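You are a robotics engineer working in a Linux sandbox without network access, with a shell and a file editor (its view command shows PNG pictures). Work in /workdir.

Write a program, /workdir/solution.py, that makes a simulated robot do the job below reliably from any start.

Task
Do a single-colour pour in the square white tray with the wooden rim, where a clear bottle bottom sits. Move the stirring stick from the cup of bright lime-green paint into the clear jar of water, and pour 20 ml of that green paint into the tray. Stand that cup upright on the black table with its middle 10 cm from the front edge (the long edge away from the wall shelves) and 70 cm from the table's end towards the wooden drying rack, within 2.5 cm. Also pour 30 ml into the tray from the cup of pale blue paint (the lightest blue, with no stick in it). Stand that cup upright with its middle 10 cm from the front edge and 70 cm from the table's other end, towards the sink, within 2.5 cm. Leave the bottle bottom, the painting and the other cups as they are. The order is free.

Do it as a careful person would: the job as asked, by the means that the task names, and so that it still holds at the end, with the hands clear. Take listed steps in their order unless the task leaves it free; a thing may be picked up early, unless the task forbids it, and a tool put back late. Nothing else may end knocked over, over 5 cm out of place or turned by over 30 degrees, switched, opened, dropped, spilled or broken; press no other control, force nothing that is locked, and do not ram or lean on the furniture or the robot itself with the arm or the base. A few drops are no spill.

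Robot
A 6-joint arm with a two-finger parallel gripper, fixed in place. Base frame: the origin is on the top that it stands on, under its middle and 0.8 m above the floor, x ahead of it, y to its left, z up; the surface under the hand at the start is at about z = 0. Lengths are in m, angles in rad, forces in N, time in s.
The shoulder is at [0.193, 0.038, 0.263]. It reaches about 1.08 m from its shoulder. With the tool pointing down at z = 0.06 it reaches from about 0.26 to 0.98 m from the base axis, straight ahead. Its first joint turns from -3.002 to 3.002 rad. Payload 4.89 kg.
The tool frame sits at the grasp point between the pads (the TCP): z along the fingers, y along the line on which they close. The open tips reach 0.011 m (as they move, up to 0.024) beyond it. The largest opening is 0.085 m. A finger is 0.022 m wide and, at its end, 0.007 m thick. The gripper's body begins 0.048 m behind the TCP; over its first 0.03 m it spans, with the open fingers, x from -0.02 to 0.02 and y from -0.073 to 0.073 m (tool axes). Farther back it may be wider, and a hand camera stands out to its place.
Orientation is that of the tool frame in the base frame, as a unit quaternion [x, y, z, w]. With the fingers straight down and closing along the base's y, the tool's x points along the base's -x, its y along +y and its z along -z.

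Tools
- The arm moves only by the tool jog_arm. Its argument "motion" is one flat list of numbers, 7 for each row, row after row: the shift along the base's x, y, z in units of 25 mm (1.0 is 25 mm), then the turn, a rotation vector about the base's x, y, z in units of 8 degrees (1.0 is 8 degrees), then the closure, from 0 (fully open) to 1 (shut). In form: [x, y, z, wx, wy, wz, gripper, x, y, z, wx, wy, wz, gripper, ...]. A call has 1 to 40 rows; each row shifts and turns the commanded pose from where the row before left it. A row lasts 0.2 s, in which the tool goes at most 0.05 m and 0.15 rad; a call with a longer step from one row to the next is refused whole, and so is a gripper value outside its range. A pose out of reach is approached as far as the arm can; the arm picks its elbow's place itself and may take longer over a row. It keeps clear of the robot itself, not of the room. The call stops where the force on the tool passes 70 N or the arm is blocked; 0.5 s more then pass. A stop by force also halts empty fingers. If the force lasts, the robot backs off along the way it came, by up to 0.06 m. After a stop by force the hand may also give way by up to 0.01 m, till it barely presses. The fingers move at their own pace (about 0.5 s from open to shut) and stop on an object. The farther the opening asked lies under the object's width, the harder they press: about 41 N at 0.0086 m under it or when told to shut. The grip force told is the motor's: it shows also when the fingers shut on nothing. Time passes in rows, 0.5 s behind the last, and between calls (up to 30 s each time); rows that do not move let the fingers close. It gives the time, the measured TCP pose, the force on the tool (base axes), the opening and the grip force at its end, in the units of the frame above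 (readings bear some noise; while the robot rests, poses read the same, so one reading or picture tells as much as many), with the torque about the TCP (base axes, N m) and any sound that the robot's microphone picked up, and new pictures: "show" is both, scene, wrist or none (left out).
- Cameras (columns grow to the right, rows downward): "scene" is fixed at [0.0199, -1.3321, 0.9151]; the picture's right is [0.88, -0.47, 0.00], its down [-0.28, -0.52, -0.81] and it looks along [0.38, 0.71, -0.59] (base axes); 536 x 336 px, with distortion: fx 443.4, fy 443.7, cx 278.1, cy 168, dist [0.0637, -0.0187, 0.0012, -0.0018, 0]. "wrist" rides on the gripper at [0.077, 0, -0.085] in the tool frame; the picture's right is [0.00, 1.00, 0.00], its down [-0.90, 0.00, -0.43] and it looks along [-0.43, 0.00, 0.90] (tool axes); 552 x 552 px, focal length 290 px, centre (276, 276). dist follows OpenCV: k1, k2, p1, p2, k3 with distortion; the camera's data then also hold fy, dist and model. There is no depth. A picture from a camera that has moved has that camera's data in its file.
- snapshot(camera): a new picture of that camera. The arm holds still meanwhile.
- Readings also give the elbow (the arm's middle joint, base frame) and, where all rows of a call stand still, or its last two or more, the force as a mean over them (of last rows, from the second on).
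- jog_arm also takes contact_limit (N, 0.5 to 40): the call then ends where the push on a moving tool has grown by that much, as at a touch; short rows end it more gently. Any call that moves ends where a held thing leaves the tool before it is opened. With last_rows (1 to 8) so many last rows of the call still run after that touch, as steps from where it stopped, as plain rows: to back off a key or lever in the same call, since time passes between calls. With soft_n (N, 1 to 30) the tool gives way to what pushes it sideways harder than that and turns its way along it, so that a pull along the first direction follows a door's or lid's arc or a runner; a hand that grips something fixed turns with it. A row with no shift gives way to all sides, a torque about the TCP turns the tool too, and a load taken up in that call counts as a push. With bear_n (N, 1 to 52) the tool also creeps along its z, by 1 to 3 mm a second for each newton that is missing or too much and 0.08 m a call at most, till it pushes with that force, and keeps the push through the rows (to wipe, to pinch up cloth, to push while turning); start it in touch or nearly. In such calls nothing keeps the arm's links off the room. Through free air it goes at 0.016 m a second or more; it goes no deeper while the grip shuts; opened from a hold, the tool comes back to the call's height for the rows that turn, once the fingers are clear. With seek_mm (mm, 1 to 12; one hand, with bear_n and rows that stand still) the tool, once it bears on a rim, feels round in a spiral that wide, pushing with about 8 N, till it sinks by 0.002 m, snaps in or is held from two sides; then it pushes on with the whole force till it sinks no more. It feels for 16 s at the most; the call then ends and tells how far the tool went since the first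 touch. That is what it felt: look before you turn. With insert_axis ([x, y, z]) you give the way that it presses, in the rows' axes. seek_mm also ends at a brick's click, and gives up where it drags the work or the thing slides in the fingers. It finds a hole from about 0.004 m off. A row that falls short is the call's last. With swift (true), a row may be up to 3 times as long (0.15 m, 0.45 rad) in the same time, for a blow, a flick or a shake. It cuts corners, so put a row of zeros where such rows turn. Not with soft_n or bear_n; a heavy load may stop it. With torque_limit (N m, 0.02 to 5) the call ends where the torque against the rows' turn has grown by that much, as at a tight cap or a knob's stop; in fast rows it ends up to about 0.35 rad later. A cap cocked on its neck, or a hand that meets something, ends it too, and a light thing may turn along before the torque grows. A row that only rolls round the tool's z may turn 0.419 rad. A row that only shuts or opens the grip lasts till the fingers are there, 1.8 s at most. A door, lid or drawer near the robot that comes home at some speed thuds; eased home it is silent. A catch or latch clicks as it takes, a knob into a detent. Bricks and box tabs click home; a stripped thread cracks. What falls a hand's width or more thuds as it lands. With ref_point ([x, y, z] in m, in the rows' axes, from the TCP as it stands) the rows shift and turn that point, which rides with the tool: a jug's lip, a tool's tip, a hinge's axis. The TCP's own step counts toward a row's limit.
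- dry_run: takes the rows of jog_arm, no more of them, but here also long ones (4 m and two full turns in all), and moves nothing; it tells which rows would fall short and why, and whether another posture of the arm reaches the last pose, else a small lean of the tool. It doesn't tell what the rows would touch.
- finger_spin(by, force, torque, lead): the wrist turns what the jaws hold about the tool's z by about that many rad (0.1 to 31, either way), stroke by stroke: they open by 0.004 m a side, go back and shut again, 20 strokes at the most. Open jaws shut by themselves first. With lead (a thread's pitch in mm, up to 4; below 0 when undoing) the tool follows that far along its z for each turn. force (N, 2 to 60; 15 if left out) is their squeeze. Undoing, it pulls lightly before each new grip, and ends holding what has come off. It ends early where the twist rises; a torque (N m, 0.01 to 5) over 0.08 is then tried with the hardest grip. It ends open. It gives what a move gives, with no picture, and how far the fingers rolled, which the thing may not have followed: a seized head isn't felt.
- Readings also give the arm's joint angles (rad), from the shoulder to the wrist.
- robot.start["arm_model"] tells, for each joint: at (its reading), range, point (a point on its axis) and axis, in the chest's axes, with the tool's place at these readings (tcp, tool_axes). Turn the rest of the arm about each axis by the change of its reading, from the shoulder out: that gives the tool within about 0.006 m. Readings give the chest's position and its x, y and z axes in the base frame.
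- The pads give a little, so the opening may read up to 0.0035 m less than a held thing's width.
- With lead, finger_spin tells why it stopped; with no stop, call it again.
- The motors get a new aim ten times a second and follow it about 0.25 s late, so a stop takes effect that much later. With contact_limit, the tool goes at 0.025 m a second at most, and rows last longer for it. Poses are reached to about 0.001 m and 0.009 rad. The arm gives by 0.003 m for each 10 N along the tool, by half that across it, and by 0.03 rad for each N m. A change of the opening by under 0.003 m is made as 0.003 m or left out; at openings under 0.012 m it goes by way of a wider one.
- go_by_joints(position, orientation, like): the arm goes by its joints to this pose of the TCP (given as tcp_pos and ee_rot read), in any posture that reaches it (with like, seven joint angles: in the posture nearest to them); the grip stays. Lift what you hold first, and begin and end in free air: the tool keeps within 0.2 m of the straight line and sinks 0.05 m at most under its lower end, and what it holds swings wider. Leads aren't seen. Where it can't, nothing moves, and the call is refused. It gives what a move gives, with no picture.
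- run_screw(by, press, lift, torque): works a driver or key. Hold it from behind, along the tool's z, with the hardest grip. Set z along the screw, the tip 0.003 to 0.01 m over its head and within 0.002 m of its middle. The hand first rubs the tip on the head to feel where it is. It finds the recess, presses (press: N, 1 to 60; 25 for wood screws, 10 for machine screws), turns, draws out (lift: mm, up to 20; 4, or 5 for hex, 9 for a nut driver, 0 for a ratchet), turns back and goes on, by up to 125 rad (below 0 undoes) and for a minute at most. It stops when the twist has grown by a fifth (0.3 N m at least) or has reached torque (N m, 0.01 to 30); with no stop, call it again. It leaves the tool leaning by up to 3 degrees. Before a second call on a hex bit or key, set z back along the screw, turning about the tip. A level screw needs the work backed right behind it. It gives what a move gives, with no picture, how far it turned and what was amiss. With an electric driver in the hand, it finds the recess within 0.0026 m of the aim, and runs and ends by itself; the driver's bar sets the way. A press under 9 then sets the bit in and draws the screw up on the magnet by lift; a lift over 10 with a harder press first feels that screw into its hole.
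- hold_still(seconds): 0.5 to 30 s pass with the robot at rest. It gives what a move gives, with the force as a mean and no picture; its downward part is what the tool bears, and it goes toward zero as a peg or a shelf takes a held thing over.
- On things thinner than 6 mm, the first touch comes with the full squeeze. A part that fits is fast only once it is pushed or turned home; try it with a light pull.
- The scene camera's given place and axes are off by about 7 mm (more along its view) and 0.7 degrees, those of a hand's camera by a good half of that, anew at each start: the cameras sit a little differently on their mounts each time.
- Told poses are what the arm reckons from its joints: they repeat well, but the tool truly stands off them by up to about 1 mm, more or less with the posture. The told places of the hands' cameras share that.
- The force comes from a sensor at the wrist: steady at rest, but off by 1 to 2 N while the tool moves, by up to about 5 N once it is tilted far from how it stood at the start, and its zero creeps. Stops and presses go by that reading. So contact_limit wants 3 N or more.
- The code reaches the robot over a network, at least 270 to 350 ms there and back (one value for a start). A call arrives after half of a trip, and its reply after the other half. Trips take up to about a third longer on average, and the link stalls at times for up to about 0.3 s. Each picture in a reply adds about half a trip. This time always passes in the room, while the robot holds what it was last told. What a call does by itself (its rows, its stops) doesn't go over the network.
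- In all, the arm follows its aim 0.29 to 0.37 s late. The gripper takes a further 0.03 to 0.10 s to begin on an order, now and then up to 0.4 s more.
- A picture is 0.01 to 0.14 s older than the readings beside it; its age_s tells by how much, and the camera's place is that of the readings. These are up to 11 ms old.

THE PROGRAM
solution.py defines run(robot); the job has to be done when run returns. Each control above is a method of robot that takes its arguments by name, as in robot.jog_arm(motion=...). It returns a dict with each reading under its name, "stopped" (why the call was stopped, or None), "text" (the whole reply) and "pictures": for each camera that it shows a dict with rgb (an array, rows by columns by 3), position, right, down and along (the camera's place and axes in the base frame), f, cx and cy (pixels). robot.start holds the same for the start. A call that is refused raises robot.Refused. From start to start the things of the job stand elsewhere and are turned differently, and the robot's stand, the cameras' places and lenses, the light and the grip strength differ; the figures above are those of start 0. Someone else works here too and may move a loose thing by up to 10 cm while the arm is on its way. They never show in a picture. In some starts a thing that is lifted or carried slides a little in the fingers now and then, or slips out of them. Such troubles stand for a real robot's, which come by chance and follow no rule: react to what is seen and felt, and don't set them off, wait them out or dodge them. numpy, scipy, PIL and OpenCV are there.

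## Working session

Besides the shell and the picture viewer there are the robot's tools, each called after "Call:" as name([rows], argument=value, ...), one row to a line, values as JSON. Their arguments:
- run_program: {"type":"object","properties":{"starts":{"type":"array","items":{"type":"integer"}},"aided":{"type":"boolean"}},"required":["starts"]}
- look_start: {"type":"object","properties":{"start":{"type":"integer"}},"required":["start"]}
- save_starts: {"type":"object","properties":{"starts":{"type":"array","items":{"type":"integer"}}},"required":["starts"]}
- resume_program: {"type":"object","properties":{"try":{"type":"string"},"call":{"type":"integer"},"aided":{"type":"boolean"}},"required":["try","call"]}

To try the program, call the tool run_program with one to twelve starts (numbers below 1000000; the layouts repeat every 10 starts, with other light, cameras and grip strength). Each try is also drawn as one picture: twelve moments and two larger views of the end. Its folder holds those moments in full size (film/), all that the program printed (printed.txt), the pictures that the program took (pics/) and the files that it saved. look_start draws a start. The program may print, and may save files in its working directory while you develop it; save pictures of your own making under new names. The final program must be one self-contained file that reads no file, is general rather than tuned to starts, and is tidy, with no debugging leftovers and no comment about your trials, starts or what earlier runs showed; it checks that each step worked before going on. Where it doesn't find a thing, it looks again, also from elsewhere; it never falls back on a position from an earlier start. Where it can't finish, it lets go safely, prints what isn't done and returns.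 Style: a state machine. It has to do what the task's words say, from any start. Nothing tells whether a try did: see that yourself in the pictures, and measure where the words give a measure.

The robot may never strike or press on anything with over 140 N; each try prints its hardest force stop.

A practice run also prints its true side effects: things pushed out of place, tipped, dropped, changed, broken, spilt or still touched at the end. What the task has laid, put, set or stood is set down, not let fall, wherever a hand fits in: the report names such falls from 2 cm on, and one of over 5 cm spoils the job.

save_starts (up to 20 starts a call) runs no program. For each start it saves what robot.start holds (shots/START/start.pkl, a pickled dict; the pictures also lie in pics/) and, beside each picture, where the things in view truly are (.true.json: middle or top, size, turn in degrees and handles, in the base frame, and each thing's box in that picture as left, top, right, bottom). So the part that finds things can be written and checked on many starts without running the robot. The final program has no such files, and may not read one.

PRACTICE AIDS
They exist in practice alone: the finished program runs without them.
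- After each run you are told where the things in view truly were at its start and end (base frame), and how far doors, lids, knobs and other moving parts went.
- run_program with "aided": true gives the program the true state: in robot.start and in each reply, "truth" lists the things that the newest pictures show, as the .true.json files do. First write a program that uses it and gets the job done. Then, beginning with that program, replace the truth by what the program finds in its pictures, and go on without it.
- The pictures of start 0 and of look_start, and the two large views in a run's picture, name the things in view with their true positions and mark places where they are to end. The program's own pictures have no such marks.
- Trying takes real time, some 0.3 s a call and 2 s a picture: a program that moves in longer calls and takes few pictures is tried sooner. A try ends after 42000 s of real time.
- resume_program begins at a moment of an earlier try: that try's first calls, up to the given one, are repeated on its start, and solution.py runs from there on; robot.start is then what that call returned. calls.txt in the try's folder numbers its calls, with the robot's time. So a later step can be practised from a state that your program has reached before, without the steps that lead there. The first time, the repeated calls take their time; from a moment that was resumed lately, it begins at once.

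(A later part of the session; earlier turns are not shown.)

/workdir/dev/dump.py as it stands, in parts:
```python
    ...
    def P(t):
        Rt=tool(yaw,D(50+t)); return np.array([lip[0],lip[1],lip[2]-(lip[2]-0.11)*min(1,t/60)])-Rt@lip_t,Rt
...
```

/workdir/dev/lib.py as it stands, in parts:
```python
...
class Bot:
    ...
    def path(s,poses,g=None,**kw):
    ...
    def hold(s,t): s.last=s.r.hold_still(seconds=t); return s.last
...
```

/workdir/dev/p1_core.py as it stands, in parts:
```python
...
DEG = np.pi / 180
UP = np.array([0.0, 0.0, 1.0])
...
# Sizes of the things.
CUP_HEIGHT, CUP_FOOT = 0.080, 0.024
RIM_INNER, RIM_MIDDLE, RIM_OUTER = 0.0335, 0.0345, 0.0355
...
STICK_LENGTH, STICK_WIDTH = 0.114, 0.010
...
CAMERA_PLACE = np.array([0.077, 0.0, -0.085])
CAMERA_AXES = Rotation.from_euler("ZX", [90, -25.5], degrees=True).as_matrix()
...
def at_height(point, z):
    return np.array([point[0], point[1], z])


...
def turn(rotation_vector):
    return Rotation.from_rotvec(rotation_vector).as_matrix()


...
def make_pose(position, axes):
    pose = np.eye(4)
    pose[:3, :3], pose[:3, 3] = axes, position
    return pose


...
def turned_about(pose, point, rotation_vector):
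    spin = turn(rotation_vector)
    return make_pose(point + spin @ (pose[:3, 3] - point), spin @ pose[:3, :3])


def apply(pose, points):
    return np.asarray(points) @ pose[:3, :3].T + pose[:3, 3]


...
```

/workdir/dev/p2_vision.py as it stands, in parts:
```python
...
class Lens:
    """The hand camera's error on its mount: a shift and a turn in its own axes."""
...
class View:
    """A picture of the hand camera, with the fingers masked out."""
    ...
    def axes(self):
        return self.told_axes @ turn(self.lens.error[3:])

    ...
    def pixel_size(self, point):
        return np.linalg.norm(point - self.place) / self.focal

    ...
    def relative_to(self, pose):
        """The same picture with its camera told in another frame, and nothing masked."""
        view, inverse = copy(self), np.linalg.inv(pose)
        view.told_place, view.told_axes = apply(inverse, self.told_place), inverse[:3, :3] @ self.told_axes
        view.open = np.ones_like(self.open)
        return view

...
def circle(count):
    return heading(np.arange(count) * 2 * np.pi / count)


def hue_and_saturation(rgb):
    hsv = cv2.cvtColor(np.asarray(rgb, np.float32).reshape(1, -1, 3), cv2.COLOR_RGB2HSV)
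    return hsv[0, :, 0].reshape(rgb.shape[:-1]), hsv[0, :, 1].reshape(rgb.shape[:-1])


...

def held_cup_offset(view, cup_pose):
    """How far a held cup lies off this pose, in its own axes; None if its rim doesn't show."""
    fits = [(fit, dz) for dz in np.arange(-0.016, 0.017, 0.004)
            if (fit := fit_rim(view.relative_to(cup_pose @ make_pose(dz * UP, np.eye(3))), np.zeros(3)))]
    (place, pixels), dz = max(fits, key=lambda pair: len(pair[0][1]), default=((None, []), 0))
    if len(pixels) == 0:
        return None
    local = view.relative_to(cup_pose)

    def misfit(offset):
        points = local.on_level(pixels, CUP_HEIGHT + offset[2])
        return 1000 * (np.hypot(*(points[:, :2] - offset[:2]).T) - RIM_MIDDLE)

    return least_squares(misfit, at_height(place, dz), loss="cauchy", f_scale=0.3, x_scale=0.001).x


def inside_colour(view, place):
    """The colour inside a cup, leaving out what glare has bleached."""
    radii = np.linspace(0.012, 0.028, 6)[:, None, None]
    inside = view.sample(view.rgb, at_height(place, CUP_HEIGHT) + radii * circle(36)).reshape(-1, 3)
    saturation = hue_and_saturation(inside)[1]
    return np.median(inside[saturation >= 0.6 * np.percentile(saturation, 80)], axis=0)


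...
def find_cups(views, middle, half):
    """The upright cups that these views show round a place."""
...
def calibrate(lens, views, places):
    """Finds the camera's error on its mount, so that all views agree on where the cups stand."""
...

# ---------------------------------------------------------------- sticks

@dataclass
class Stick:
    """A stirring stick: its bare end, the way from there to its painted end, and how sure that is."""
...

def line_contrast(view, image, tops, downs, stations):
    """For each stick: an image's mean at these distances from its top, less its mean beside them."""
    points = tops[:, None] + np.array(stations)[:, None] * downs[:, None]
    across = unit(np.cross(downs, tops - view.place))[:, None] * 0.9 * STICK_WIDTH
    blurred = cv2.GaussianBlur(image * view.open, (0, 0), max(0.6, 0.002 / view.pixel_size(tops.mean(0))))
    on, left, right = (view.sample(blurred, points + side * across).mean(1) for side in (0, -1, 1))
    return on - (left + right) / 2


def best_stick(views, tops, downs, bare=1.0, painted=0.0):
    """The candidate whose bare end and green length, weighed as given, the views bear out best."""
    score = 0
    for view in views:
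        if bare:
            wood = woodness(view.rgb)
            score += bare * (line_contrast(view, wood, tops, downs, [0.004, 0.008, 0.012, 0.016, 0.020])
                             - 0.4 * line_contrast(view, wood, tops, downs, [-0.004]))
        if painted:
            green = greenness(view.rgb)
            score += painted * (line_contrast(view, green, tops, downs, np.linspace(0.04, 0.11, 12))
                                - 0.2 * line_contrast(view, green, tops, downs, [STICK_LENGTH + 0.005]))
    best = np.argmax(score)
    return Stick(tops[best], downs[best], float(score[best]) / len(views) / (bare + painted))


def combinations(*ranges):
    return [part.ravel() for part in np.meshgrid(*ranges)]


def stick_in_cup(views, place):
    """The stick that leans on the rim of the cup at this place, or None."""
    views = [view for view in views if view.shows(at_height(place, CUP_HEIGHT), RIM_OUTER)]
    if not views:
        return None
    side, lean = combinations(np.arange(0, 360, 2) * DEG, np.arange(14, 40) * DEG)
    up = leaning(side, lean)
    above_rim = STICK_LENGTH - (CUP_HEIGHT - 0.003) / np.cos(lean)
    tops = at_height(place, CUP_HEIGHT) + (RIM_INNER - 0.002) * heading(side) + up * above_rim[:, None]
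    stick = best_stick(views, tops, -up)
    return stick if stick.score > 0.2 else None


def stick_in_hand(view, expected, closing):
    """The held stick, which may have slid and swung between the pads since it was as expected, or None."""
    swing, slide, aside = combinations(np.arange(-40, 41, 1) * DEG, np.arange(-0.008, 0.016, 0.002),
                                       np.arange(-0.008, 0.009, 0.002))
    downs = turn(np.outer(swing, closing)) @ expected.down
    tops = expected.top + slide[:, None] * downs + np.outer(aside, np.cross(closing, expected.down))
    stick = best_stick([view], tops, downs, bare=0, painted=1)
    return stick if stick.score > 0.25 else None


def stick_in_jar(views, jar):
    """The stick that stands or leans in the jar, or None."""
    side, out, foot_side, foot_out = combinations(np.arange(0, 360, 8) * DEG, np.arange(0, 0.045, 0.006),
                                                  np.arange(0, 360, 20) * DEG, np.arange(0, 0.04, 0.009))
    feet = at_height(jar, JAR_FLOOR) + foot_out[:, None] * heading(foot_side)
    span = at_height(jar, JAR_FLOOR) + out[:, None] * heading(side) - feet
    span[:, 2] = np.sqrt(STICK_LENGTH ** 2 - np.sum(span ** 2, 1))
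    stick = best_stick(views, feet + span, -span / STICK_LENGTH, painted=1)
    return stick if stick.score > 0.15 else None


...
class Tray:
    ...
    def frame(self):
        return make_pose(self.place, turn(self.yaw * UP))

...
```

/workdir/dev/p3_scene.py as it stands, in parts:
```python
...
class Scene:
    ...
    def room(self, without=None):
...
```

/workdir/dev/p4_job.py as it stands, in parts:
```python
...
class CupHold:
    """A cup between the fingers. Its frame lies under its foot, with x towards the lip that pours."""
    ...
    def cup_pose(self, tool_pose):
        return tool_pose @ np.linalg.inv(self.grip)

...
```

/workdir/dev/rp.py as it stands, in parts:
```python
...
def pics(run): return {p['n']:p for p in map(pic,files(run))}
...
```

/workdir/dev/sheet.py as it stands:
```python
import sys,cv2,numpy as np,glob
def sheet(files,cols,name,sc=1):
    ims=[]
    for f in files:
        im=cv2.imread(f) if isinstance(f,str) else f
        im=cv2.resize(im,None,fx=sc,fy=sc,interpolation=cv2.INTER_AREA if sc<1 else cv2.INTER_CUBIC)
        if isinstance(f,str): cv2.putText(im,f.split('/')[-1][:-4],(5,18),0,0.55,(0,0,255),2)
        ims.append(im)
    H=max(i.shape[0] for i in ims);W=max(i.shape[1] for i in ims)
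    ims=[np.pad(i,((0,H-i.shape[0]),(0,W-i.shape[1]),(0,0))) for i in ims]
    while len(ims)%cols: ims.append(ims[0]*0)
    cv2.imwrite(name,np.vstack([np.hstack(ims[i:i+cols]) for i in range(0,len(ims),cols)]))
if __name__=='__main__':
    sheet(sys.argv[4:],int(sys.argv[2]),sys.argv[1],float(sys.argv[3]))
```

```bash
cd /workdir; cat dev/t_level.py; cat dev/rp.py; cat dev/dump.py
```

```text
import sys;sys.path.insert(0,'/workdir/dev')
from rp import *
from p4_job import *
from scipy.optimize import minimize
np.set_printoptions(precision=1,suppress=True,linewidth=200)
def lens_for(P):
    lens=Lens(); V=[View(P[n],lens) for n in list(P)[1:10]]
    cups=find_cups(V[:5],np.array([.6,-.25]),.7); calibrate(lens,V,[c.place for c in cups]); return lens
def tool_pose(v):
    ax=v.told_axes@CAMERA_AXES.T
    return make_pose(v.told_place-ax@CAMERA_PLACE,ax)
class Edges:
    def __init__(s,view,blur):
        im=cv2.GaussianBlur(np.log(view.rgb+25),(0,0),blur); s.view=view
        gx,gy=cv2.Sobel(im,cv2.CV_32F,1,0)/8*blur,cv2.Sobel(im,cv2.CV_32F,0,1)/8*blur
        s.t=np.dstack([(gx*gx).mean(2),(gx*gy).mean(2),(gy*gy).mean(2)])
    def along(s,curves,soft,w=1):
        px=s.view.pixels(curves).astype(np.float32); t=np.roll(px,1,-2)-np.roll(px,-1,-2); L=np.linalg.norm(t,axis=-1)+1e-6; t=t/L[...,None]
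        T=cv2.remap(s.t,px[...,0],px[...,1],cv2.INTER_LINEAR)
        g=np.sqrt(np.maximum(T[...,0]*t[...,1]**2-2*T[...,1]*t[...,0]*t[...,1]+T[...,2]*t[...,0]**2,0))
        return (g/(g+soft)*L*w).sum(-1)/((L*w).sum(-1)+1e-6)
def rim(view,cup):
    loc=view.relative_to(cup); best=np.array([0,0,0,.93])
    for blur,step,ns in ((2.5,0.0018,(6,2,5,0)),(1.2,0.0006,(3,2,3,2)),(0.8,0.0002,(3,2,3,2))):
        E=Edges(loc,blur); o=best+np.column_stack(combinations(*[np.arange(-n,n+1)*step*k for n,k in zip(ns,(1,1,2,25))]))
        ring=circle(48)*np.column_stack([1+0*o[:,3],o[:,3],0*o[:,3]])[:,None]
        sc=sum(E.along(o[:,None,:3]+CUP_HEIGHT*UP+R*ring,0.05) for R in (RIM_INNER,RIM_OUTER))/2
        best=o[sc.argmax()]
    return best[:3],best[3],sc.max()
G=dict(RB=0.0235,RT=0.0335,ZF=0.002,KB=0.0)
def surface(up,level,k):
    RB,RT,ZF=G['RB'],G['RT'],G['ZF']; kb=1-(1-k)*G['KB']
    c=circle(72); lo=RB*c*[1,kb,1]+ZF*UP; hi=RT*c*[1,k,1]+CUP_HEIGHT*UP
    t=(level[:,None]-lo@up)/((hi-lo)@up+1e-9); pts=lo+np.clip(t,0,1)[...,None]*(hi-lo)
    dry=(lo@up>level[:,None]); lat=unit(up*[1,1,0]); kk=np.linalg.norm(up[:2])
    pts=np.where(dry[...,None],lo-((lo@up-level[:,None])/kk)[...,None]*lat,pts)
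    f=(np.arange(100)+.5)/100; z=ZF+f*(CUP_HEIGHT-ZF); r=RB+(RT-RB)*f
    cc=np.clip(-(level[:,None]-z*up[2])/kk/r,-1,1)
    return pts,(r*r*(np.arccos(cc)-cc*np.sqrt(1-cc*cc))).mean(1)*(CUP_HEIGHT-ZF)*1e6,lo,dry
def fit(E,cup,k,pivots,rolls=[0]):
    out=[]
    for pv in pivots:
      for rl in rolls:
        C=turned_about(cup,apply(cup,CUP_HEIGHT*UP),pv*cup[:3,1]+rl*cup[:3,0]); up=C[2,:3]
        base=(G['RB']*np.array([1,0,0])+G['ZF']*UP)@up; level=base+np.arange(0.004,0.045,0.0001)
        pts,vol,lo,dry=surface(up,level,k); sc=E.along(apply(C,pts),0.02,pts[...,2]<0.07)*(vol<90); i=sc.argmax(); out.append((sc[i],vol[i],pv/DEG,rl/DEG,apply(C,pts[i]),apply(C,lo)))
    return max(out,key=lambda o:o[0])
if __name__=='__main__':
    run=sys.argv[1]; P=pics(run); lens=lens_for(P); ims=[]; print(lens.error*1000)
    for n in eval(sys.argv[2]):
        if n not in P: continue
        v=View(P[n],lens,.062); hold=CupHold(50*DEG); cup=hold.cup_pose(tool_pose(v)); o,k,s=rim(v,cup)
        cup=cup@make_pose(o,np.eye(3)); tilt=np.arccos(cup[2,2])/DEG; E=Edges(v,0.8)
        f=fit(E,cup,k,np.arange(-3,3.1,.5)*DEG,np.arange(-1.5,1.6,.5)*DEG); f0=fit(E,cup,k,[0])
        print(n,'tilt %.1f'%tilt,o*1000,'k %.3f %.2f'%(k,s),'| free %.2f V %.1f pivot %.1f roll %.1f'%f[:4],'| fixed %.2f V %.1f'%f0[:2])
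        im=cv2.resize(P[n]['rgb'][...,::-1].copy(),None,fx=2,fy=2)
        for q,col in ((f[4],(0,0,255)),(f[5],(0,255,255))):
            for p in v.pixels(q): cv2.circle(im,(int(2*p[0]+1.5),int(2*p[1]+1.5)),1,col,-1)
        ims.append(im[470:850,380:720])
    sheet(ims[::max(1,len(ims)//10)][:10],5,'/workdir/pics/a.png',1)
import sys,glob,json,cv2,numpy as np,os
sys.path.insert(0,'/workdir/dev')
from sheet import sheet
def files(run): return sorted(glob.glob(glob.glob(f'/workdir/runs/{run}*')[0]+'/pics/*_wrist.png'))
def pic(f):
    p=json.load(open(f[:-4]+'.json')); p={k:np.array(v) if isinstance(v,list) else v for k,v in p.items()}; p['rgb']=cv2.imread(f)[...,::-1].copy(); p['n']=int(os.path.basename(f)[:3]); return p
def pics(run): return {p['n']:p for p in map(pic,files(run))}
def show(run,ns,cols,sc,crop=None):
    P=pics(run); ims=[]
    for n in (ns or P):
        if n in P:
            im=P[n]['rgb'][...,::-1].copy()
            if crop: im=im[crop[1]:crop[3],crop[0]:crop[2]].copy()
            cv2.putText(im,str(n),(5,25),0,0.9,(0,0,255),2); ims.append(im)
    sheet(ims,cols,'/workdir/pics/a.png',sc)
if __name__=='__main__':
    a=sys.argv
    if len(a)==2: print(list(pics(a[1])))
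    else: show(a[1],eval(a[2]),int(a[3]),float(a[4]),eval(a[5]) if len(a)>5 else None)
import sys
sys.path.insert(0,'/workdir/dev')
from lib import *
D=np.radians
def run(robot):
    b=Bot(robot); b.g=0.33
    R=b.R; yaw=np.arctan2(R[1,2],R[0,2]); f=np.array([np.cos(yaw),np.sin(yaw),0])
    lip_t=tool(yaw,D(50)).T@(f*0.034+[0,0,0.021]); lip=b.p+R@lip_t
    def P(t):
        Rt=tool(yaw,D(50+t)); return np.array([lip[0],lip[1],lip[2]-(lip[2]-0.11)*min(1,t/60)])-Rt@lip_t,Rt
    b.path([P(x) for x in list(np.linspace(0,60,15)[1:])+list(np.linspace(60,112,60)[1:])])
    b.hold(25); b.snap()
```

```bash
cd /workdir; ls runs | tail -30; ls runs/011*; grep -rl -i spil runs --include=*.txt | head; cat runs/011*/printed.txt | head -120; cat dev/truth.py | head -40
```

```text
002_start1
003_start1
004_start1
005_start1
006_start1
007_start1
008_start0
008_start9
009_start11
009_start19
009_start2
009_start3
009_start4
009_start5
009_start6
009_start7
009_start8
010_start1
011_start1
012_start1
013_start1
014_start1
015_start1
calls.txt
film
film.png
pics
printed.txt
solution.py
  stick again None
  stick again None
  stick again None
  stick again None
  stick again None
  stick again None
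  stick again [ 2.013e-01 -2.000e-04  3.000e-04  2.700e-03]
  held stick 0.002 [ 0.3543 -0.0054  0.     -0.0073  0.0428  0.      0.0961]
  held stick 0.002 [ 0.3826  0.0021  0.      0.0127 -0.0461  0.      0.116 ]
  jar again [-0.004 -0.002  0.   ]
  held stick 0.002 [ 0.3687  0.0082  0.     -0.004   0.0022 -0.      0.1098]
  jar again [0.002 0.002 0.   ]
  stick in jar Stick(top=array([ 0.49056142, -0.35227783,  0.09242123]), down=array([-0.60030136,  0.19504974, -0.77562483]), score=0.5620840787887573)
  cup again [-5.85960198e-05  2.63987832e-05  0.00000000e+00] yaw -14.87471481844751 [ 0.64278761  0.         -0.76604444]
  grip 0.0632 6.5
  grip 0.062 18.0
  held cup 0.062 18.0 [0.7 1.2 0.6]
  held cup 0.062 17.4 [ 0.7 -0.9 -3.9]
  held cup 0.062 17.7 [-0.1  0.1  0.1]
  tray Tray(place=array([ 0.55244829, -0.51269952,  0.        ]), yaw=np.float64(0.7853981633974483))
  pour [ 0.46444829 -0.51269952  0.        ] -180.0 [-0.0622254  0.0622254  0.       ]
  held cup 0.062 17.4 [-0.5  0.3 -0.3]
    248.0 tilt 48.0 volume 0.0 flow 0.00
    249.8 tilt 51.0 volume 0.0 flow 0.00
    251.5 tilt 54.0 volume 0.0 flow 0.00
    253.3 tilt 57.0 volume 0.0 flow 0.00
    255.0 tilt 58.5 volume 0.0 flow 0.00
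    256.8 tilt 60.0 volume 0.0 flow 0.00
    258.5 tilt 61.5 volume 0.0 flow 0.00
    260.3 tilt 63.0 volume 0.0 flow 0.00
    262.1 tilt 64.5 volume 0.0 flow 0.00
    263.9 tilt 66.0 volume 0.0 flow 0.00
    265.7 tilt 67.5 volume 0.0 flow 0.00
    267.6 tilt 69.0 volume 0.0 flow 0.00
    269.3 tilt 70.5 volume 0.0 flow 0.00
    271.1 tilt 72.0 volume 0.0 flow 0.00
    272.8 tilt 73.5 volume 0.0 flow 0.00
    274.6 tilt 75.0 volume 3.0 flow 1.68
    276.4 tilt 75.0 volume 8.2 flow 2.85
    278.1 tilt 75.0 volume 11.3 flow 1.86
    279.9 tilt 75.0 volume 14.0 flow 1.48
    281.7 tilt 75.8 volume 15.8 flow 1.02
    283.4 tilt 76.6 volume 17.1 flow 0.77
    285.1 tilt 77.4 volume 18.2 flow 0.63
    286.9 tilt 78.2 volume 19.8 flow 0.89
  poured 22.454199999999997
  held cup 0.062 17.8 [ 0.1 -0.   0.2]
  held cup 0.062 16.7 [ 0. -0.  0.]
  set down True [ 0.00016333  0.00017202 -0.00291958]
  stands [ 9.03416183e-05 -1.18505269e-03  0.00000000e+00] [ 0.31474035 -0.38961469  0.        ]
  cup again [-0.00024501  0.00074309  0.        ] yaw -22.374714818447554 [ 0.64278761  0.         -0.76604444]
  grip 0.0636 7.7
  grip 0.0624 21.2
  held cup 0.0624 21.2 [ 2.4  0.9 -7. ]
  held cup 0.0624 21.1 [-1.3  0.2  3.6]
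  held cup 0.0624 20.6 [ 0.7 -0.6 -1.4]
  tray Tray(place=array([ 0.55244829, -0.51269952,  0.        ]), yaw=np.float64(0.7853981633974483))
  pour [ 0.64044829 -0.51269952  0.        ] -150.00000000000003 [ 0.0622254 -0.0622254  0.       ]
  held cup 0.062 20.8 [-0.1  0.1 -0.8]
    373.0 tilt 48.0 volume 0.0 flow 0.00
    374.8 tilt 51.0 volume 0.0 flow 0.00
    376.5 tilt 54.0 volume 0.0 flow 0.00
    378.3 tilt 57.0 volume 0.0 flow 0.00
    380.0 tilt 58.5 volume 0.0 flow 0.00
    381.8 tilt 60.0 volume 0.0 flow 0.00
    383.6 tilt 61.5 volume 0.0 flow 0.00
    385.3 tilt 63.0 volume 0.0 flow 0.00
    387.1 tilt 64.5 volume 0.0 flow 0.00
    388.8 tilt 66.0 volume 0.0 flow 0.00
    390.6 tilt 67.5 volume 0.0 flow 0.00
    392.4 tilt 69.0 volume 0.7 flow 0.39
    394.1 tilt 69.8 volume 10.3 flow 5.65
    395.9 tilt 69.8 volume 9.9 flow -0.21
    397.7 tilt 70.6 volume 11.3 flow 0.75
    399.5 tilt 71.4 volume 12.2 flow 0.52
    401.3 tilt 72.2 volume 13.1 flow 0.52
    403.0 tilt 73.0 volume 14.3 flow 0.66
    404.8 tilt 73.8 volume 15.0 flow 0.39
    406.7 tilt 74.6 volume 15.9 flow 0.50
    408.4 tilt 75.4 volume 16.6 flow 0.40
    410.2 tilt 76.2 volume 14.4 flow -1.21
    412.0 tilt 77.0 volume 16.8 flow 1.35
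    413.7 tilt 77.8 volume 23.4 flow 3.88
    415.5 tilt 77.8 volume 19.2 flow -2.33
    417.3 tilt 78.6 volume 25.6 flow 3.55
  poured 12.901
  held cup 0.0624 20.5 [ 0.1 -0.3  0.1]
  held cup 0.0624 20.3 [-0.2  0.3  0.6]
  set down True [ 0.00018668  0.00023108 -0.00368494]
  stands [-0.00082422  0.00157253  0.        ] [ 0.67051896 -0.74695263  0.        ]
import json,numpy as np,glob
def layout(start):
    "true things for a start number (dev only), filled in from the table frame"
    th={}
    for s in (start%10,start%10+10):
        for c in ('scene','wrist'):
            for t in json.load(open(f'/workdir/shots/{s}/pics/000_{c}.true.json'))['things']: th[t['name']]=t
    T=th['painting table']; a=np.radians(T['yaw']); u=np.array([np.cos(a),np.sin(a),0]); v=np.array([-u[1],u[0],0]); c=np.array(T['centre'])*[1,1,0]
    u0=np.array([1,-1,0])/2**.5; v0=np.array([1,1,0])/2**.5
    def m(x,y): d=np.array([x-0.778,y+0.283,0]); return c+(d@u0)*u+(d@v0)*v
    out={k:m(*p) for k,p in dict(green=(.563,-.076),pale=(.924,-.4515),blue=(.911,-.54),aqua=(.9,-.623),teal=(.996,-.51),white=(1.031,-.418),turq=(.375,.007),navy=(.329,.117),tray=(.552,-.509)).items()}
    out['jar']=np.array(th['rinse water jar']['centre'])*[1,1,0]
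    out.update(c=c,u=u,v=v,yaw=a,stick_az=a+np.radians(-15),gg=c-.25*u-.4*v,gb=c+.25*u-.4*v)
    return out
def which(start):
    "layout number from a robot.start with truth"
    for s in range(10):
        L=layout(s); T={t['name']:t for t in start['truth']}
        if np.linalg.norm(L['c'][:2]-T['painting table']['centre'][:2])<.003 and ('rinse water jar' not in T or np.linalg.norm(L['jar'][:2]-T['rinse water jar']['centre'][:2])<.003): return L
```

```bash
cd /workdir; python dev/rp.py 011; sed -n 1,100p runs/011*/calls.txt | cut -c1-110 | grep -v snapshot | head -5
```

```text
[0, 2, 5, 7, 10, 12, 16, 18, 21, 23, 26, 28, 33, 35, 38, 43, 46, 48, 52, 55, 58, 62, 64, 67, 71, 73, 76, 79, 82, 84, 88, 92, 95, 97, 105, 107, 109, 112, 114, 118, 121, 123, 125, 129, 131, 133, 135, 137, 139, 141, 144, 146, 148, 150, 152, 154, 156, 158, 161, 163, 165, 167, 169, 171, 173, 175, 179, 182, 185, 190, 193, 195, 197, 202, 204, 206, 210, 213, 215, 217, 219, 221, 223, 226, 228, 230, 232, 234, 236, 238, 240, 242, 244, 246, 248, 251, 253, 255, 257, 259, 261, 263, 265, 268, 272, 275, 281]
1 3.6 s jog_arm
3 7.4 s jog_arm
5 11.2 s jog_arm
7 21.3 s jog_arm
9 26.3 s jog_arm
```

```bash
cd /workdir; python dev/rp.py 011 '[28,33,76,79,82,84,88,92,105,107]' 5 0.7
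```

```text
(no output)
```

View /workdir/pics/a.png

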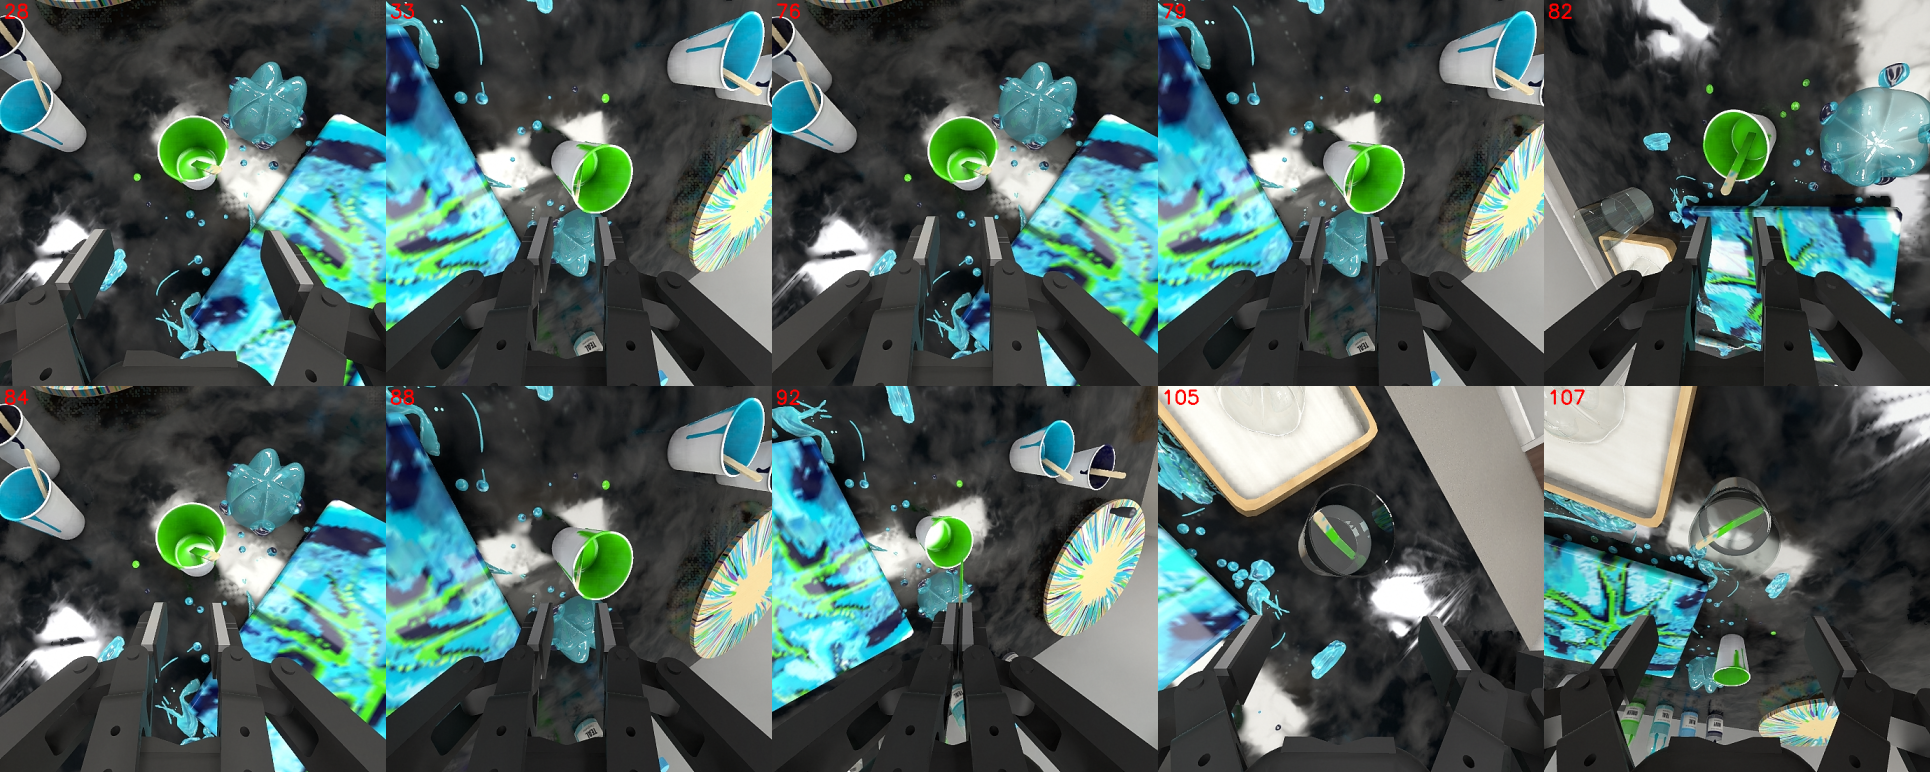

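```bash
cd /workdir; python dev/rp.py 011 '[125,156,161,163,165,169,173,175,179,182]' 5 0.7
```

```text
(no output)
```

View /workdir/pics/a.png

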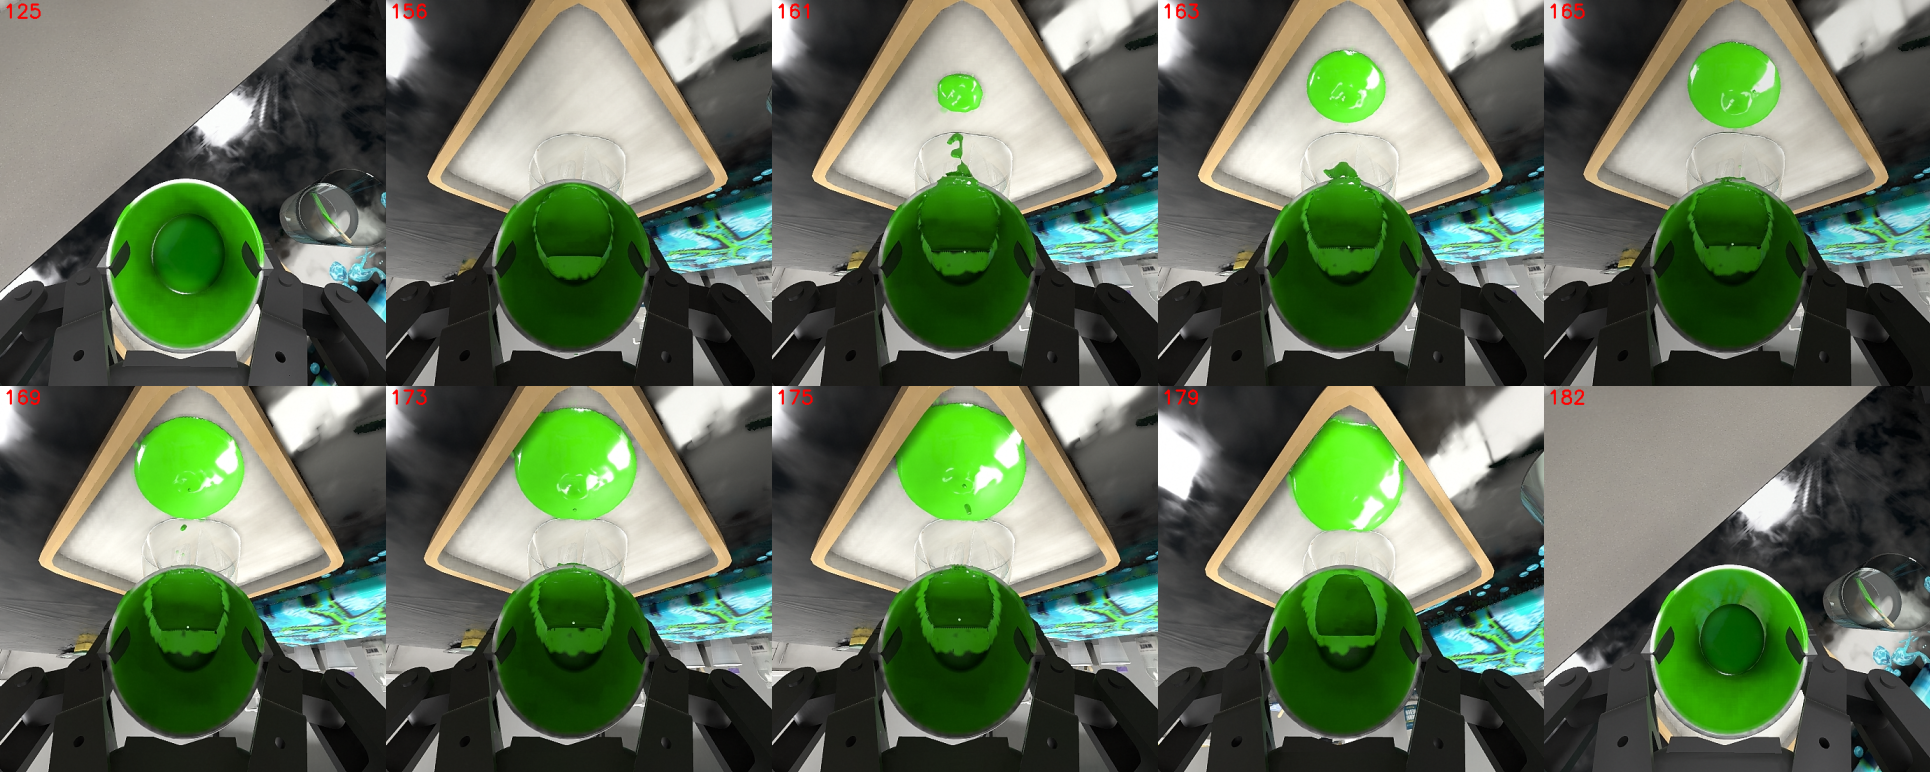

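```bash
cd /workdir; python - <<'EOF'
import re
p='dev/p2_vision.py'; s=open(p).read()
a=s.index('def held_cup_offset'); b=s.index('def inside_colour')
s=s[:a]+s[b:]
a=s.index('def combinations'); b=s.index('def stick_in_cup')
s=s[:a]+s[b:]
s=s.replace('''def hue_and_saturation(rgb):''','''def combinations(*ranges):
    return [part.ravel() for part in np.meshgrid(*ranges)]


def hue_and_saturation(rgb):''')
s=s.replace('''# ---------------------------------------------------------------- sticks
''','''# ---------------------------------------------------------------- a cup in the hand

class Edges:
    """How sharply a picture's colours change across closed curves in the room."""

    def __init__(self, view, blur):
        image = cv2.GaussianBlur(np.log(view.rgb + 25), (0, 0), blur)
        gx, gy = (cv2.Sobel(image, cv2.CV_32F, *order) * blur / 8 for order in ((1, 0), (0, 1)))
        self.view, self.tensor = view, np.dstack([(gx * gx).mean(2), (gx * gy).mean(2), (gy * gy).mean(2)])

    def along(self, curves, half_step, weights=1):
        """For each curve a score from 0 to 1; a change of half_step counts half."""
        pixels = self.view.pixels(curves).astype(np.float32)
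        tangent = np.roll(pixels, 1, -2) - np.roll(pixels, -1, -2)
        length = np.linalg.norm(tangent, axis=-1) + 1e-6
        tx, ty = np.moveaxis(tangent, -1, 0) / length
        xx, xy, yy = np.moveaxis(cv2.remap(self.tensor, pixels[..., 0], pixels[..., 1], cv2.INTER_LINEAR), -1, 0)
        step = np.sqrt(np.maximum(xx * ty * ty - 2 * xy * tx * ty + yy * tx * tx, 0))
        return np.sum(step / (step + half_step) * length * weights, -1) / (np.sum(length * weights, -1) + 1e-6)


@dataclass
class HeldCup:
    """A cup's pose in the room, and its rim's width between the fingers as a share of the free width."""
    pose: np.ndarray
    squash: float
    score: float


def held_cup(view, expected):
    """The held cup, which may have slid since it had the expected pose, or None."""
    local, best = view.relative_to(expected), np.array([0, 0, 0, 0.93])
    for blur, step, counts in ((2.5, 0.0018, (7, 2, 7, 0)), (1.2, 0.0006, (3, 2, 3, 2)), (0.8, 0.0002, (3, 2, 3, 2))):
        trials = best + step * np.column_stack(combinations(*(np.arange(-n, n + 1) for n in counts))) * [1, 1, 2, 25]
        ovals = circle(48) * np.insert(np.ones((len(trials), 1, 2)), 1, trials[:, None, 3], axis=2)
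        edges, centres = Edges(local, blur), trials[:, None, :3] + CUP_HEIGHT * UP
        score = np.mean([edges.along(centres + radius * ovals, 0.05) for radius in (RIM_INNER, RIM_OUTER)], axis=0)
        best = trials[score.argmax()]
    cup = HeldCup(expected @ make_pose(best[:3], np.eye(3)), best[3], float(score.max()))
    return cup if cup.score > 0.35 else None


def volume_below(up, level):
    """The volume in a cup under the plane of points p with p . up = level, in the cup's axes."""
    share = (np.arange(100) + 0.5) / 100
    z, radius = CUP_FLOOR + share * (CUP_HEIGHT - CUP_FLOOR), CUP_INNER_FOOT + share * (RIM_INNER - CUP_INNER_FOOT)
    chord = np.clip((z * up[2] - level) / (np.hypot(*up[:2]) + 1e-9) / radius, -1, 1)
    return 1e6 * (CUP_HEIGHT - CUP_FLOOR) * np.mean(radius ** 2 * (np.arccos(chord) - chord * np.sqrt(1 - chord ** 2)))


def shorelines(up, levels, squash):
    """Where such planes meet a tilted cup's wall and floor."""
    low = CUP_INNER_FOOT * circle(72) + CUP_FLOOR * UP
    rise = RIM_INNER * circle(72) * [1, squash, 1] + CUP_HEIGHT * UP - low
    depth = levels[:, None] - low @ up
    on_wall = low + np.clip(depth / (rise @ up + 1e-9), 0, 1)[..., None] * rise
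    on_floor = low + depth[..., None] * at_height(up, 0) / (up[:2] @ up[:2])
    return np.where(depth[..., None] < 0, on_floor, on_wall)


def paint_in_cup(view, cup, lean):
    """The volume in a tilted cup by its paint's shoreline, and the cup's lean in the fingers, sought near this one."""
    edges, best = Edges(view, 0.8), (-1, None, None)
    for trial in lean + np.column_stack(combinations(np.arange(-1.5, 1.6, 0.5), np.arange(-3, 3.1, 0.5), 0)) * DEG:
        pose = turned_about(cup.pose, apply(cup.pose, CUP_HEIGHT * UP), cup.pose[:3, :3] @ trial)
        up = pose[2, :3]
        lowest, lip = np.array([[CUP_INNER_FOOT, 0, CUP_FLOOR], [RIM_INNER, 0, CUP_HEIGHT]]) @ up
        levels = np.arange(lowest + 0.004, min(lowest + 0.045, lip + 0.007), 0.00015)
        if len(levels):
            lines = shorelines(up, levels, cup.squash)
            score = edges.along(apply(pose, lines), 0.02, lines[..., 2] < CUP_HEIGHT - 0.01)
            if score.max() > best[0]:
                best = (score.max(), volume_below(up, levels[score.argmax()]), trial)
    return best


# ---------------------------------------------------------------- sticks
''')
a=s.index('def stick_in_hand'); b=s.index('def stick_in_jar')
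s=s[:a]+'''def stick_in_hand(view, frame):
    """The held stick, seen edge on, which may have swung between the pads out of this frame; or None."""
    swing, aside = combinations(np.arange(-30, 31) * DEG, np.arange(-2, 2.1, 0.5) * DEG)
    downs = turn(np.column_stack([aside, swing, 0 * swing]) @ frame[:3, :3].T) @ frame[:3, 2]
    stick = best_stick([view], np.tile(frame[:3, 3], (len(downs), 1)), downs, bare=0, painted=1, blur=0.0005)
    return stick if stick.score > 0.2 else None


'''+s[b:]
s=s.replace('def line_contrast(view, image, tops, downs, stations):','def line_contrast(view, image, tops, downs, stations, blur):')
s=s.replace('max(0.6, 0.002 / view.pixel_size(tops.mean(0))))','max(0.6, blur / view.pixel_size(tops.mean(0))))')
a=s.index('def best_stick'); b=s.index('def stick_in_cup')
s=s[:a]+'''def best_stick(views, tops, downs, bare=1.0, painted=0.0, blur=0.002):
    """The candidate whose bare end and green length, weighed as given, the views bear out best."""
    parts = ((bare, woodness, np.linspace(0.004, 0.02, 5), -0.004, 0.4),
             (painted, greenness, np.linspace(0.04, 0.11, 12), STICK_LENGTH + 0.005, 0.2))
    score = 0
    for view in views:
        for weight, likeness, stations, beyond, penalty in parts:
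            if weight:
                image = likeness(view.rgb)
                score += weight * (line_contrast(view, image, tops, downs, stations, blur)
                                   - penalty * line_contrast(view, image, tops, downs, [beyond], blur))
    best = np.argmax(score)
    return Stick(tops[best], downs[best], float(score[best]) / len(views) / (bare + painted))


'''+s[b:]
open(p,'w').write(s)
p='dev/p1_core.py'; s=open(p).read()
s=s.replace('CUP_HEIGHT, CUP_FOOT = 0.080, 0.024','CUP_HEIGHT, CUP_FOOT, CUP_INNER_FOOT, CUP_FLOOR = 0.080, 0.024, 0.0235, 0.002')
open(p,'w').write(s)
EOF
cat > dev/t2.py <<'EOF'
import sys,time;sys.path.insert(0,'/workdir/dev')
from rp import *
from p4_job import *
np.set_printoptions(precision=1,suppress=True,linewidth=200)
def lens_for(P):
    lens=Lens(); V=[View(P[n],lens) for n in list(P)[1:10]]
    cups=find_cups(V[:5],np.array([.6,-.25]),.7); calibrate(lens,V,[c.place for c in cups]); return lens
def tool_pose(v):
    ax=v.told_axes@CAMERA_AXES.T
    return make_pose(v.told_place-ax@CAMERA_PLACE,ax)
if __name__=='__main__':
    run=sys.argv[1]; P=pics(run); lens=lens_for(P); lean=np.zeros(3)
    for n in eval(sys.argv[2]):
        if n not in P: continue
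        v=View(P[n],lens,.062); hold=CupHold(50*DEG); t=time.time(); e=hold.cup_pose(tool_pose(v)); cup=held_cup(v,e); t1=time.time()
        if cup is None: print(n,None); continue
        sc,V,l=paint_in_cup(v,cup,lean); lean=(lean+l)/2
        print(n,'tilt %.1f'%(np.arccos(e[2,2])/DEG),apply(np.linalg.inv(e),cup.pose[:3,3])*1000,'k %.3f %.2f'%(cup.squash,cup.score),'| %.2f V %.1f'%(sc,V),l/DEG,'t %.2f %.2f'%(t1-t,time.time()-t1))
EOF
python dev/t2.py 011 'range(217,275)'; python dev/t2.py 011 'range(129,180)'
```

```text
217 tilt 54.1 [-1.   0.6  0.4] k 0.940 0.58 | 0.64 V 51.3 [-0.5  2.5  0. ] t 0.09 0.20
219 tilt 56.8 [-1.   0.4  0.4] k 0.940 0.58 | 0.64 V 51.2 [-0.2  0.2  0. ] t 0.09 0.19
221 tilt 58.3 [-1.   0.6  0.4] k 0.940 0.59 | 0.64 V 53.5 [-0.8 -1.8  0. ] t 0.09 0.19
223 tilt 59.8 [-1.   0.6  0.4] k 0.940 0.58 | 0.64 V 51.1 [-0.5 -0.   0. ] t 0.09 0.19
226 tilt 61.4 [-0.6  0.4  1.2] k 0.930 0.58 | 0.67 V 51.5 [ 0.  -0.3  0. ] t 0.10 0.18
228 tilt 62.9 [-0.6  0.4  1.2] k 0.930 0.57 | 0.67 V 49.6 [-0.2  0.2  0. ] t 0.10 0.17
230 tilt 64.4 [-0.6  0.4  1.2] k 0.930 0.57 | 0.67 V 49.3 [-0.2  1.   0. ] t 0.09 0.15
232 tilt 65.9 [-0.6  0.4  1.2] k 0.925 0.56 | 0.70 V 49.1 [-0.2 -0.   0. ] t 0.09 0.15
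234 tilt 67.6 [-1.   0.6  0.8] k 0.940 0.57 | 0.71 V 47.4 [-0.8 -2.2  0. ] t 0.09 0.13
236 tilt 69.1 [-1.   0.6  0.8] k 0.940 0.57 | 0.74 V 38.3 [-1.  1.  0.] t 0.10 0.14
238 tilt 70.0 [-0.8  0.6  1.2] k 0.935 0.57 | 0.74 V 37.5 [-0.8 -0.5  0. ] t 0.09 0.12
240 tilt 70.0 [-0.8  0.6  1.6] k 0.930 0.58 | 0.71 V 35.1 [-1.3 -0.2  0. ] t 0.09 0.13
242 tilt 70.4 [-0.8  0.6  1.2] k 0.935 0.57 | 0.73 V 34.5 [-1.  -0.8  0. ] t 0.10 0.12
244 tilt 71.4 [-0.8  0.6  1.6] k 0.930 0.57 | 0.73 V 30.3 [-1.  1.  0.] t 0.09 0.12
246 tilt 72.5 [-1.   0.6  1.2] k 0.935 0.57 | 0.73 V 28.8 [-1.  -0.2  0. ] t 0.09 0.10
248 tilt 73.0 [-0.8  0.6  1.6] k 0.930 0.57 | 0.72 V 26.1 [-1.  0.  0.] t 0.09 0.10
251 tilt 73.9 [-0.8  0.6  1.6] k 0.930 0.57 | 0.74 V 24.5 [-1.   0.5  0. ] t 0.09 0.10
253 tilt 74.4 [-0.8  0.6  1.6] k 0.930 0.57 | 0.76 V 23.4 [-0.5 -0.7  0. ] t 0.09 0.09
255 tilt 75.5 [-0.8  0.6  1.6] k 0.930 0.56 | 0.74 V 20.6 [-0.8 -0.2  0. ] t 0.09 0.09
257 tilt 76.4 [-0.8  0.6  1.6] k 0.930 0.56 | 0.75 V 18.4 [-0.8 -0.2  0. ] t 0.09 0.08
259 tilt 76.9 [-0.8  0.6  1.6] k 0.930 0.56 | 0.69 V 17.1 [-0.8 -0.2  0. ] t 0.09 0.08
261 tilt 77.9 [-0.8  0.6  1.6] k 0.930 0.56 | 0.69 V 14.0 [-0.3  0.3  0. ] t 0.09 0.09
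263 tilt 77.9 [-0.6  0.4  1.2] k 0.930 0.56 | 0.69 V 14.0 [-1.  0.  0.] t 0.09 0.08
265 tilt 78.9 [-0.8  0.4  1.6] k 0.925 0.54 | 0.69 V 10.5 [0.2 1.5 0. ] t 0.09 0.07
268 tilt 63.9 [-1.   0.6  0.4] k 0.940 0.59 | 0.64 V 13.9 [-1.3 -2.2  0. ] t 0.09 0.15
272 tilt 0.1 [-0.6  0.4  0.4] k 0.935 0.62 | 0.76 V 14.7 [-0.8 -1.2  0. ] t 0.09 0.22
129 tilt 47.9 [-0.4  0.4 -0.4] k 0.950 0.70 | 0.76 V 36.5 [-0.5  2.5  0. ] t 0.09 0.22
131 tilt 50.9 [-0.4  0.4 -1.2] k 0.965 0.70 | 0.72 V 38.1 [-0.8  3.2  0. ] t 0.09 0.22
133 tilt 53.9 [-0.4  0.4 -0.4] k 0.950 0.70 | 0.70 V 32.0 [0.  3.8 0. ] t 0.09 0.20
135 tilt 57.0 [-0.4  0.4 -0.8] k 0.955 0.71 | 0.74 V 37.9 [-0.8  6.   0. ] t 0.09 0.18
137 tilt 58.4 [-0.4  0.4 -0.8] k 0.955 0.71 | 0.80 V 37.8 [-1.   7.5  0. ] t 0.09 0.16
139 tilt 59.9 [-0.4  0.4 -1.2] k 0.960 0.70 | 0.78 V 36.9 [-1.3  9.   0. ] t 0.09 0.14
141 tilt 61.3 [-0.4  0.4 -1.2] k 0.960 0.70 | 0.75 V 36.2 [-1.5 10.5  0. ] t 0.09 0.13
144 tilt 62.9 [-0.4  0.4 -0.8] k 0.950 0.71 | 0.79 V 35.7 [-0.3  6.   0. ] t 0.09 0.11
146 tilt 64.1 [-0.4  0.4 -0.8] k 0.950 0.72 | 0.84 V 32.9 [0.2 9.  0. ] t 0.09 0.11
148 tilt 66.0 [-0.4  0.4 -0.8] k 0.950 0.72 | 0.75 V 33.2 [0.2 8.8 0. ] t 0.09 0.09
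150 tilt 67.4 [-0.4  0.4 -0.8] k 0.955 0.72 | 0.57 V 38.1 [-0.   5.5  0. ] t 0.09 0.09
152 tilt 68.7 [-0.4  0.4 -0.8] k 0.955 0.71 | 0.79 V 35.9 [-0.  5.  0.] t 0.09 0.09
154 tilt 70.6 [-0.4  0.4 -0.8] k 0.955 0.71 | 0.63 V 36.3 [-0.  3.  0.] t 0.09 0.08
156 tilt 71.7 [-0.4  0.4 -0.8] k 0.955 0.71 | 0.55 V 37.1 [-1.   1.5  0. ] t 0.09 0.09
158 tilt 73.6 [-0.4  0.4 -0.8] k 0.950 0.70 | 0.47 V 34.1 [-2.  0.  0.] t 0.09 0.08
161 tilt 74.7 [-0.4  0.4 -0.8] k 0.950 0.68 | 0.58 V 37.7 [-0.8 -1.5  0. ] t 0.09 0.08
163 tilt 74.7 [-0.4  0.4 -0.8] k 0.950 0.68 | 0.74 V 34.2 [ 0.5 -0.5  0. ] t 0.09 0.09
165 tilt 75.0 [-0.4  0.4 -0.8] k 0.950 0.69 | 0.78 V 37.7 [-0.8 -1.7  0. ] t 0.09 0.09
167 tilt 75.0 [-0.4  0.4 -0.8] k 0.950 0.70 | 0.81 V 32.6 [-0.  0.  0.] t 0.09 0.10
169 tilt 75.9 [-0.4  0.4 -0.8] k 0.950 0.70 | 0.77 V 30.2 [-0.3  0.   0. ] t 0.09 0.09
171 tilt 76.5 [-0.4  0.4 -0.8] k 0.950 0.68 | 0.75 V 29.0 [ 0.2 -0.2  0. ] t 0.09 0.08
173 tilt 77.2 [-0.4  0.4 -0.8] k 0.950 0.69 | 0.75 V 29.8 [ 0.5 -2.2  0. ] t 0.09 0.08
175 tilt 77.9 [-0.4  0.4 -0.8] k 0.950 0.68 | 0.72 V 24.5 [-0.3 -0.7  0. ] t 0.09 0.08
179 tilt 63.1 [-0.2  0.4 -0.8] k 0.955 0.71 | 0.72 V 20.6 [-0.   0.5  0. ] t 0.09 0.17
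```

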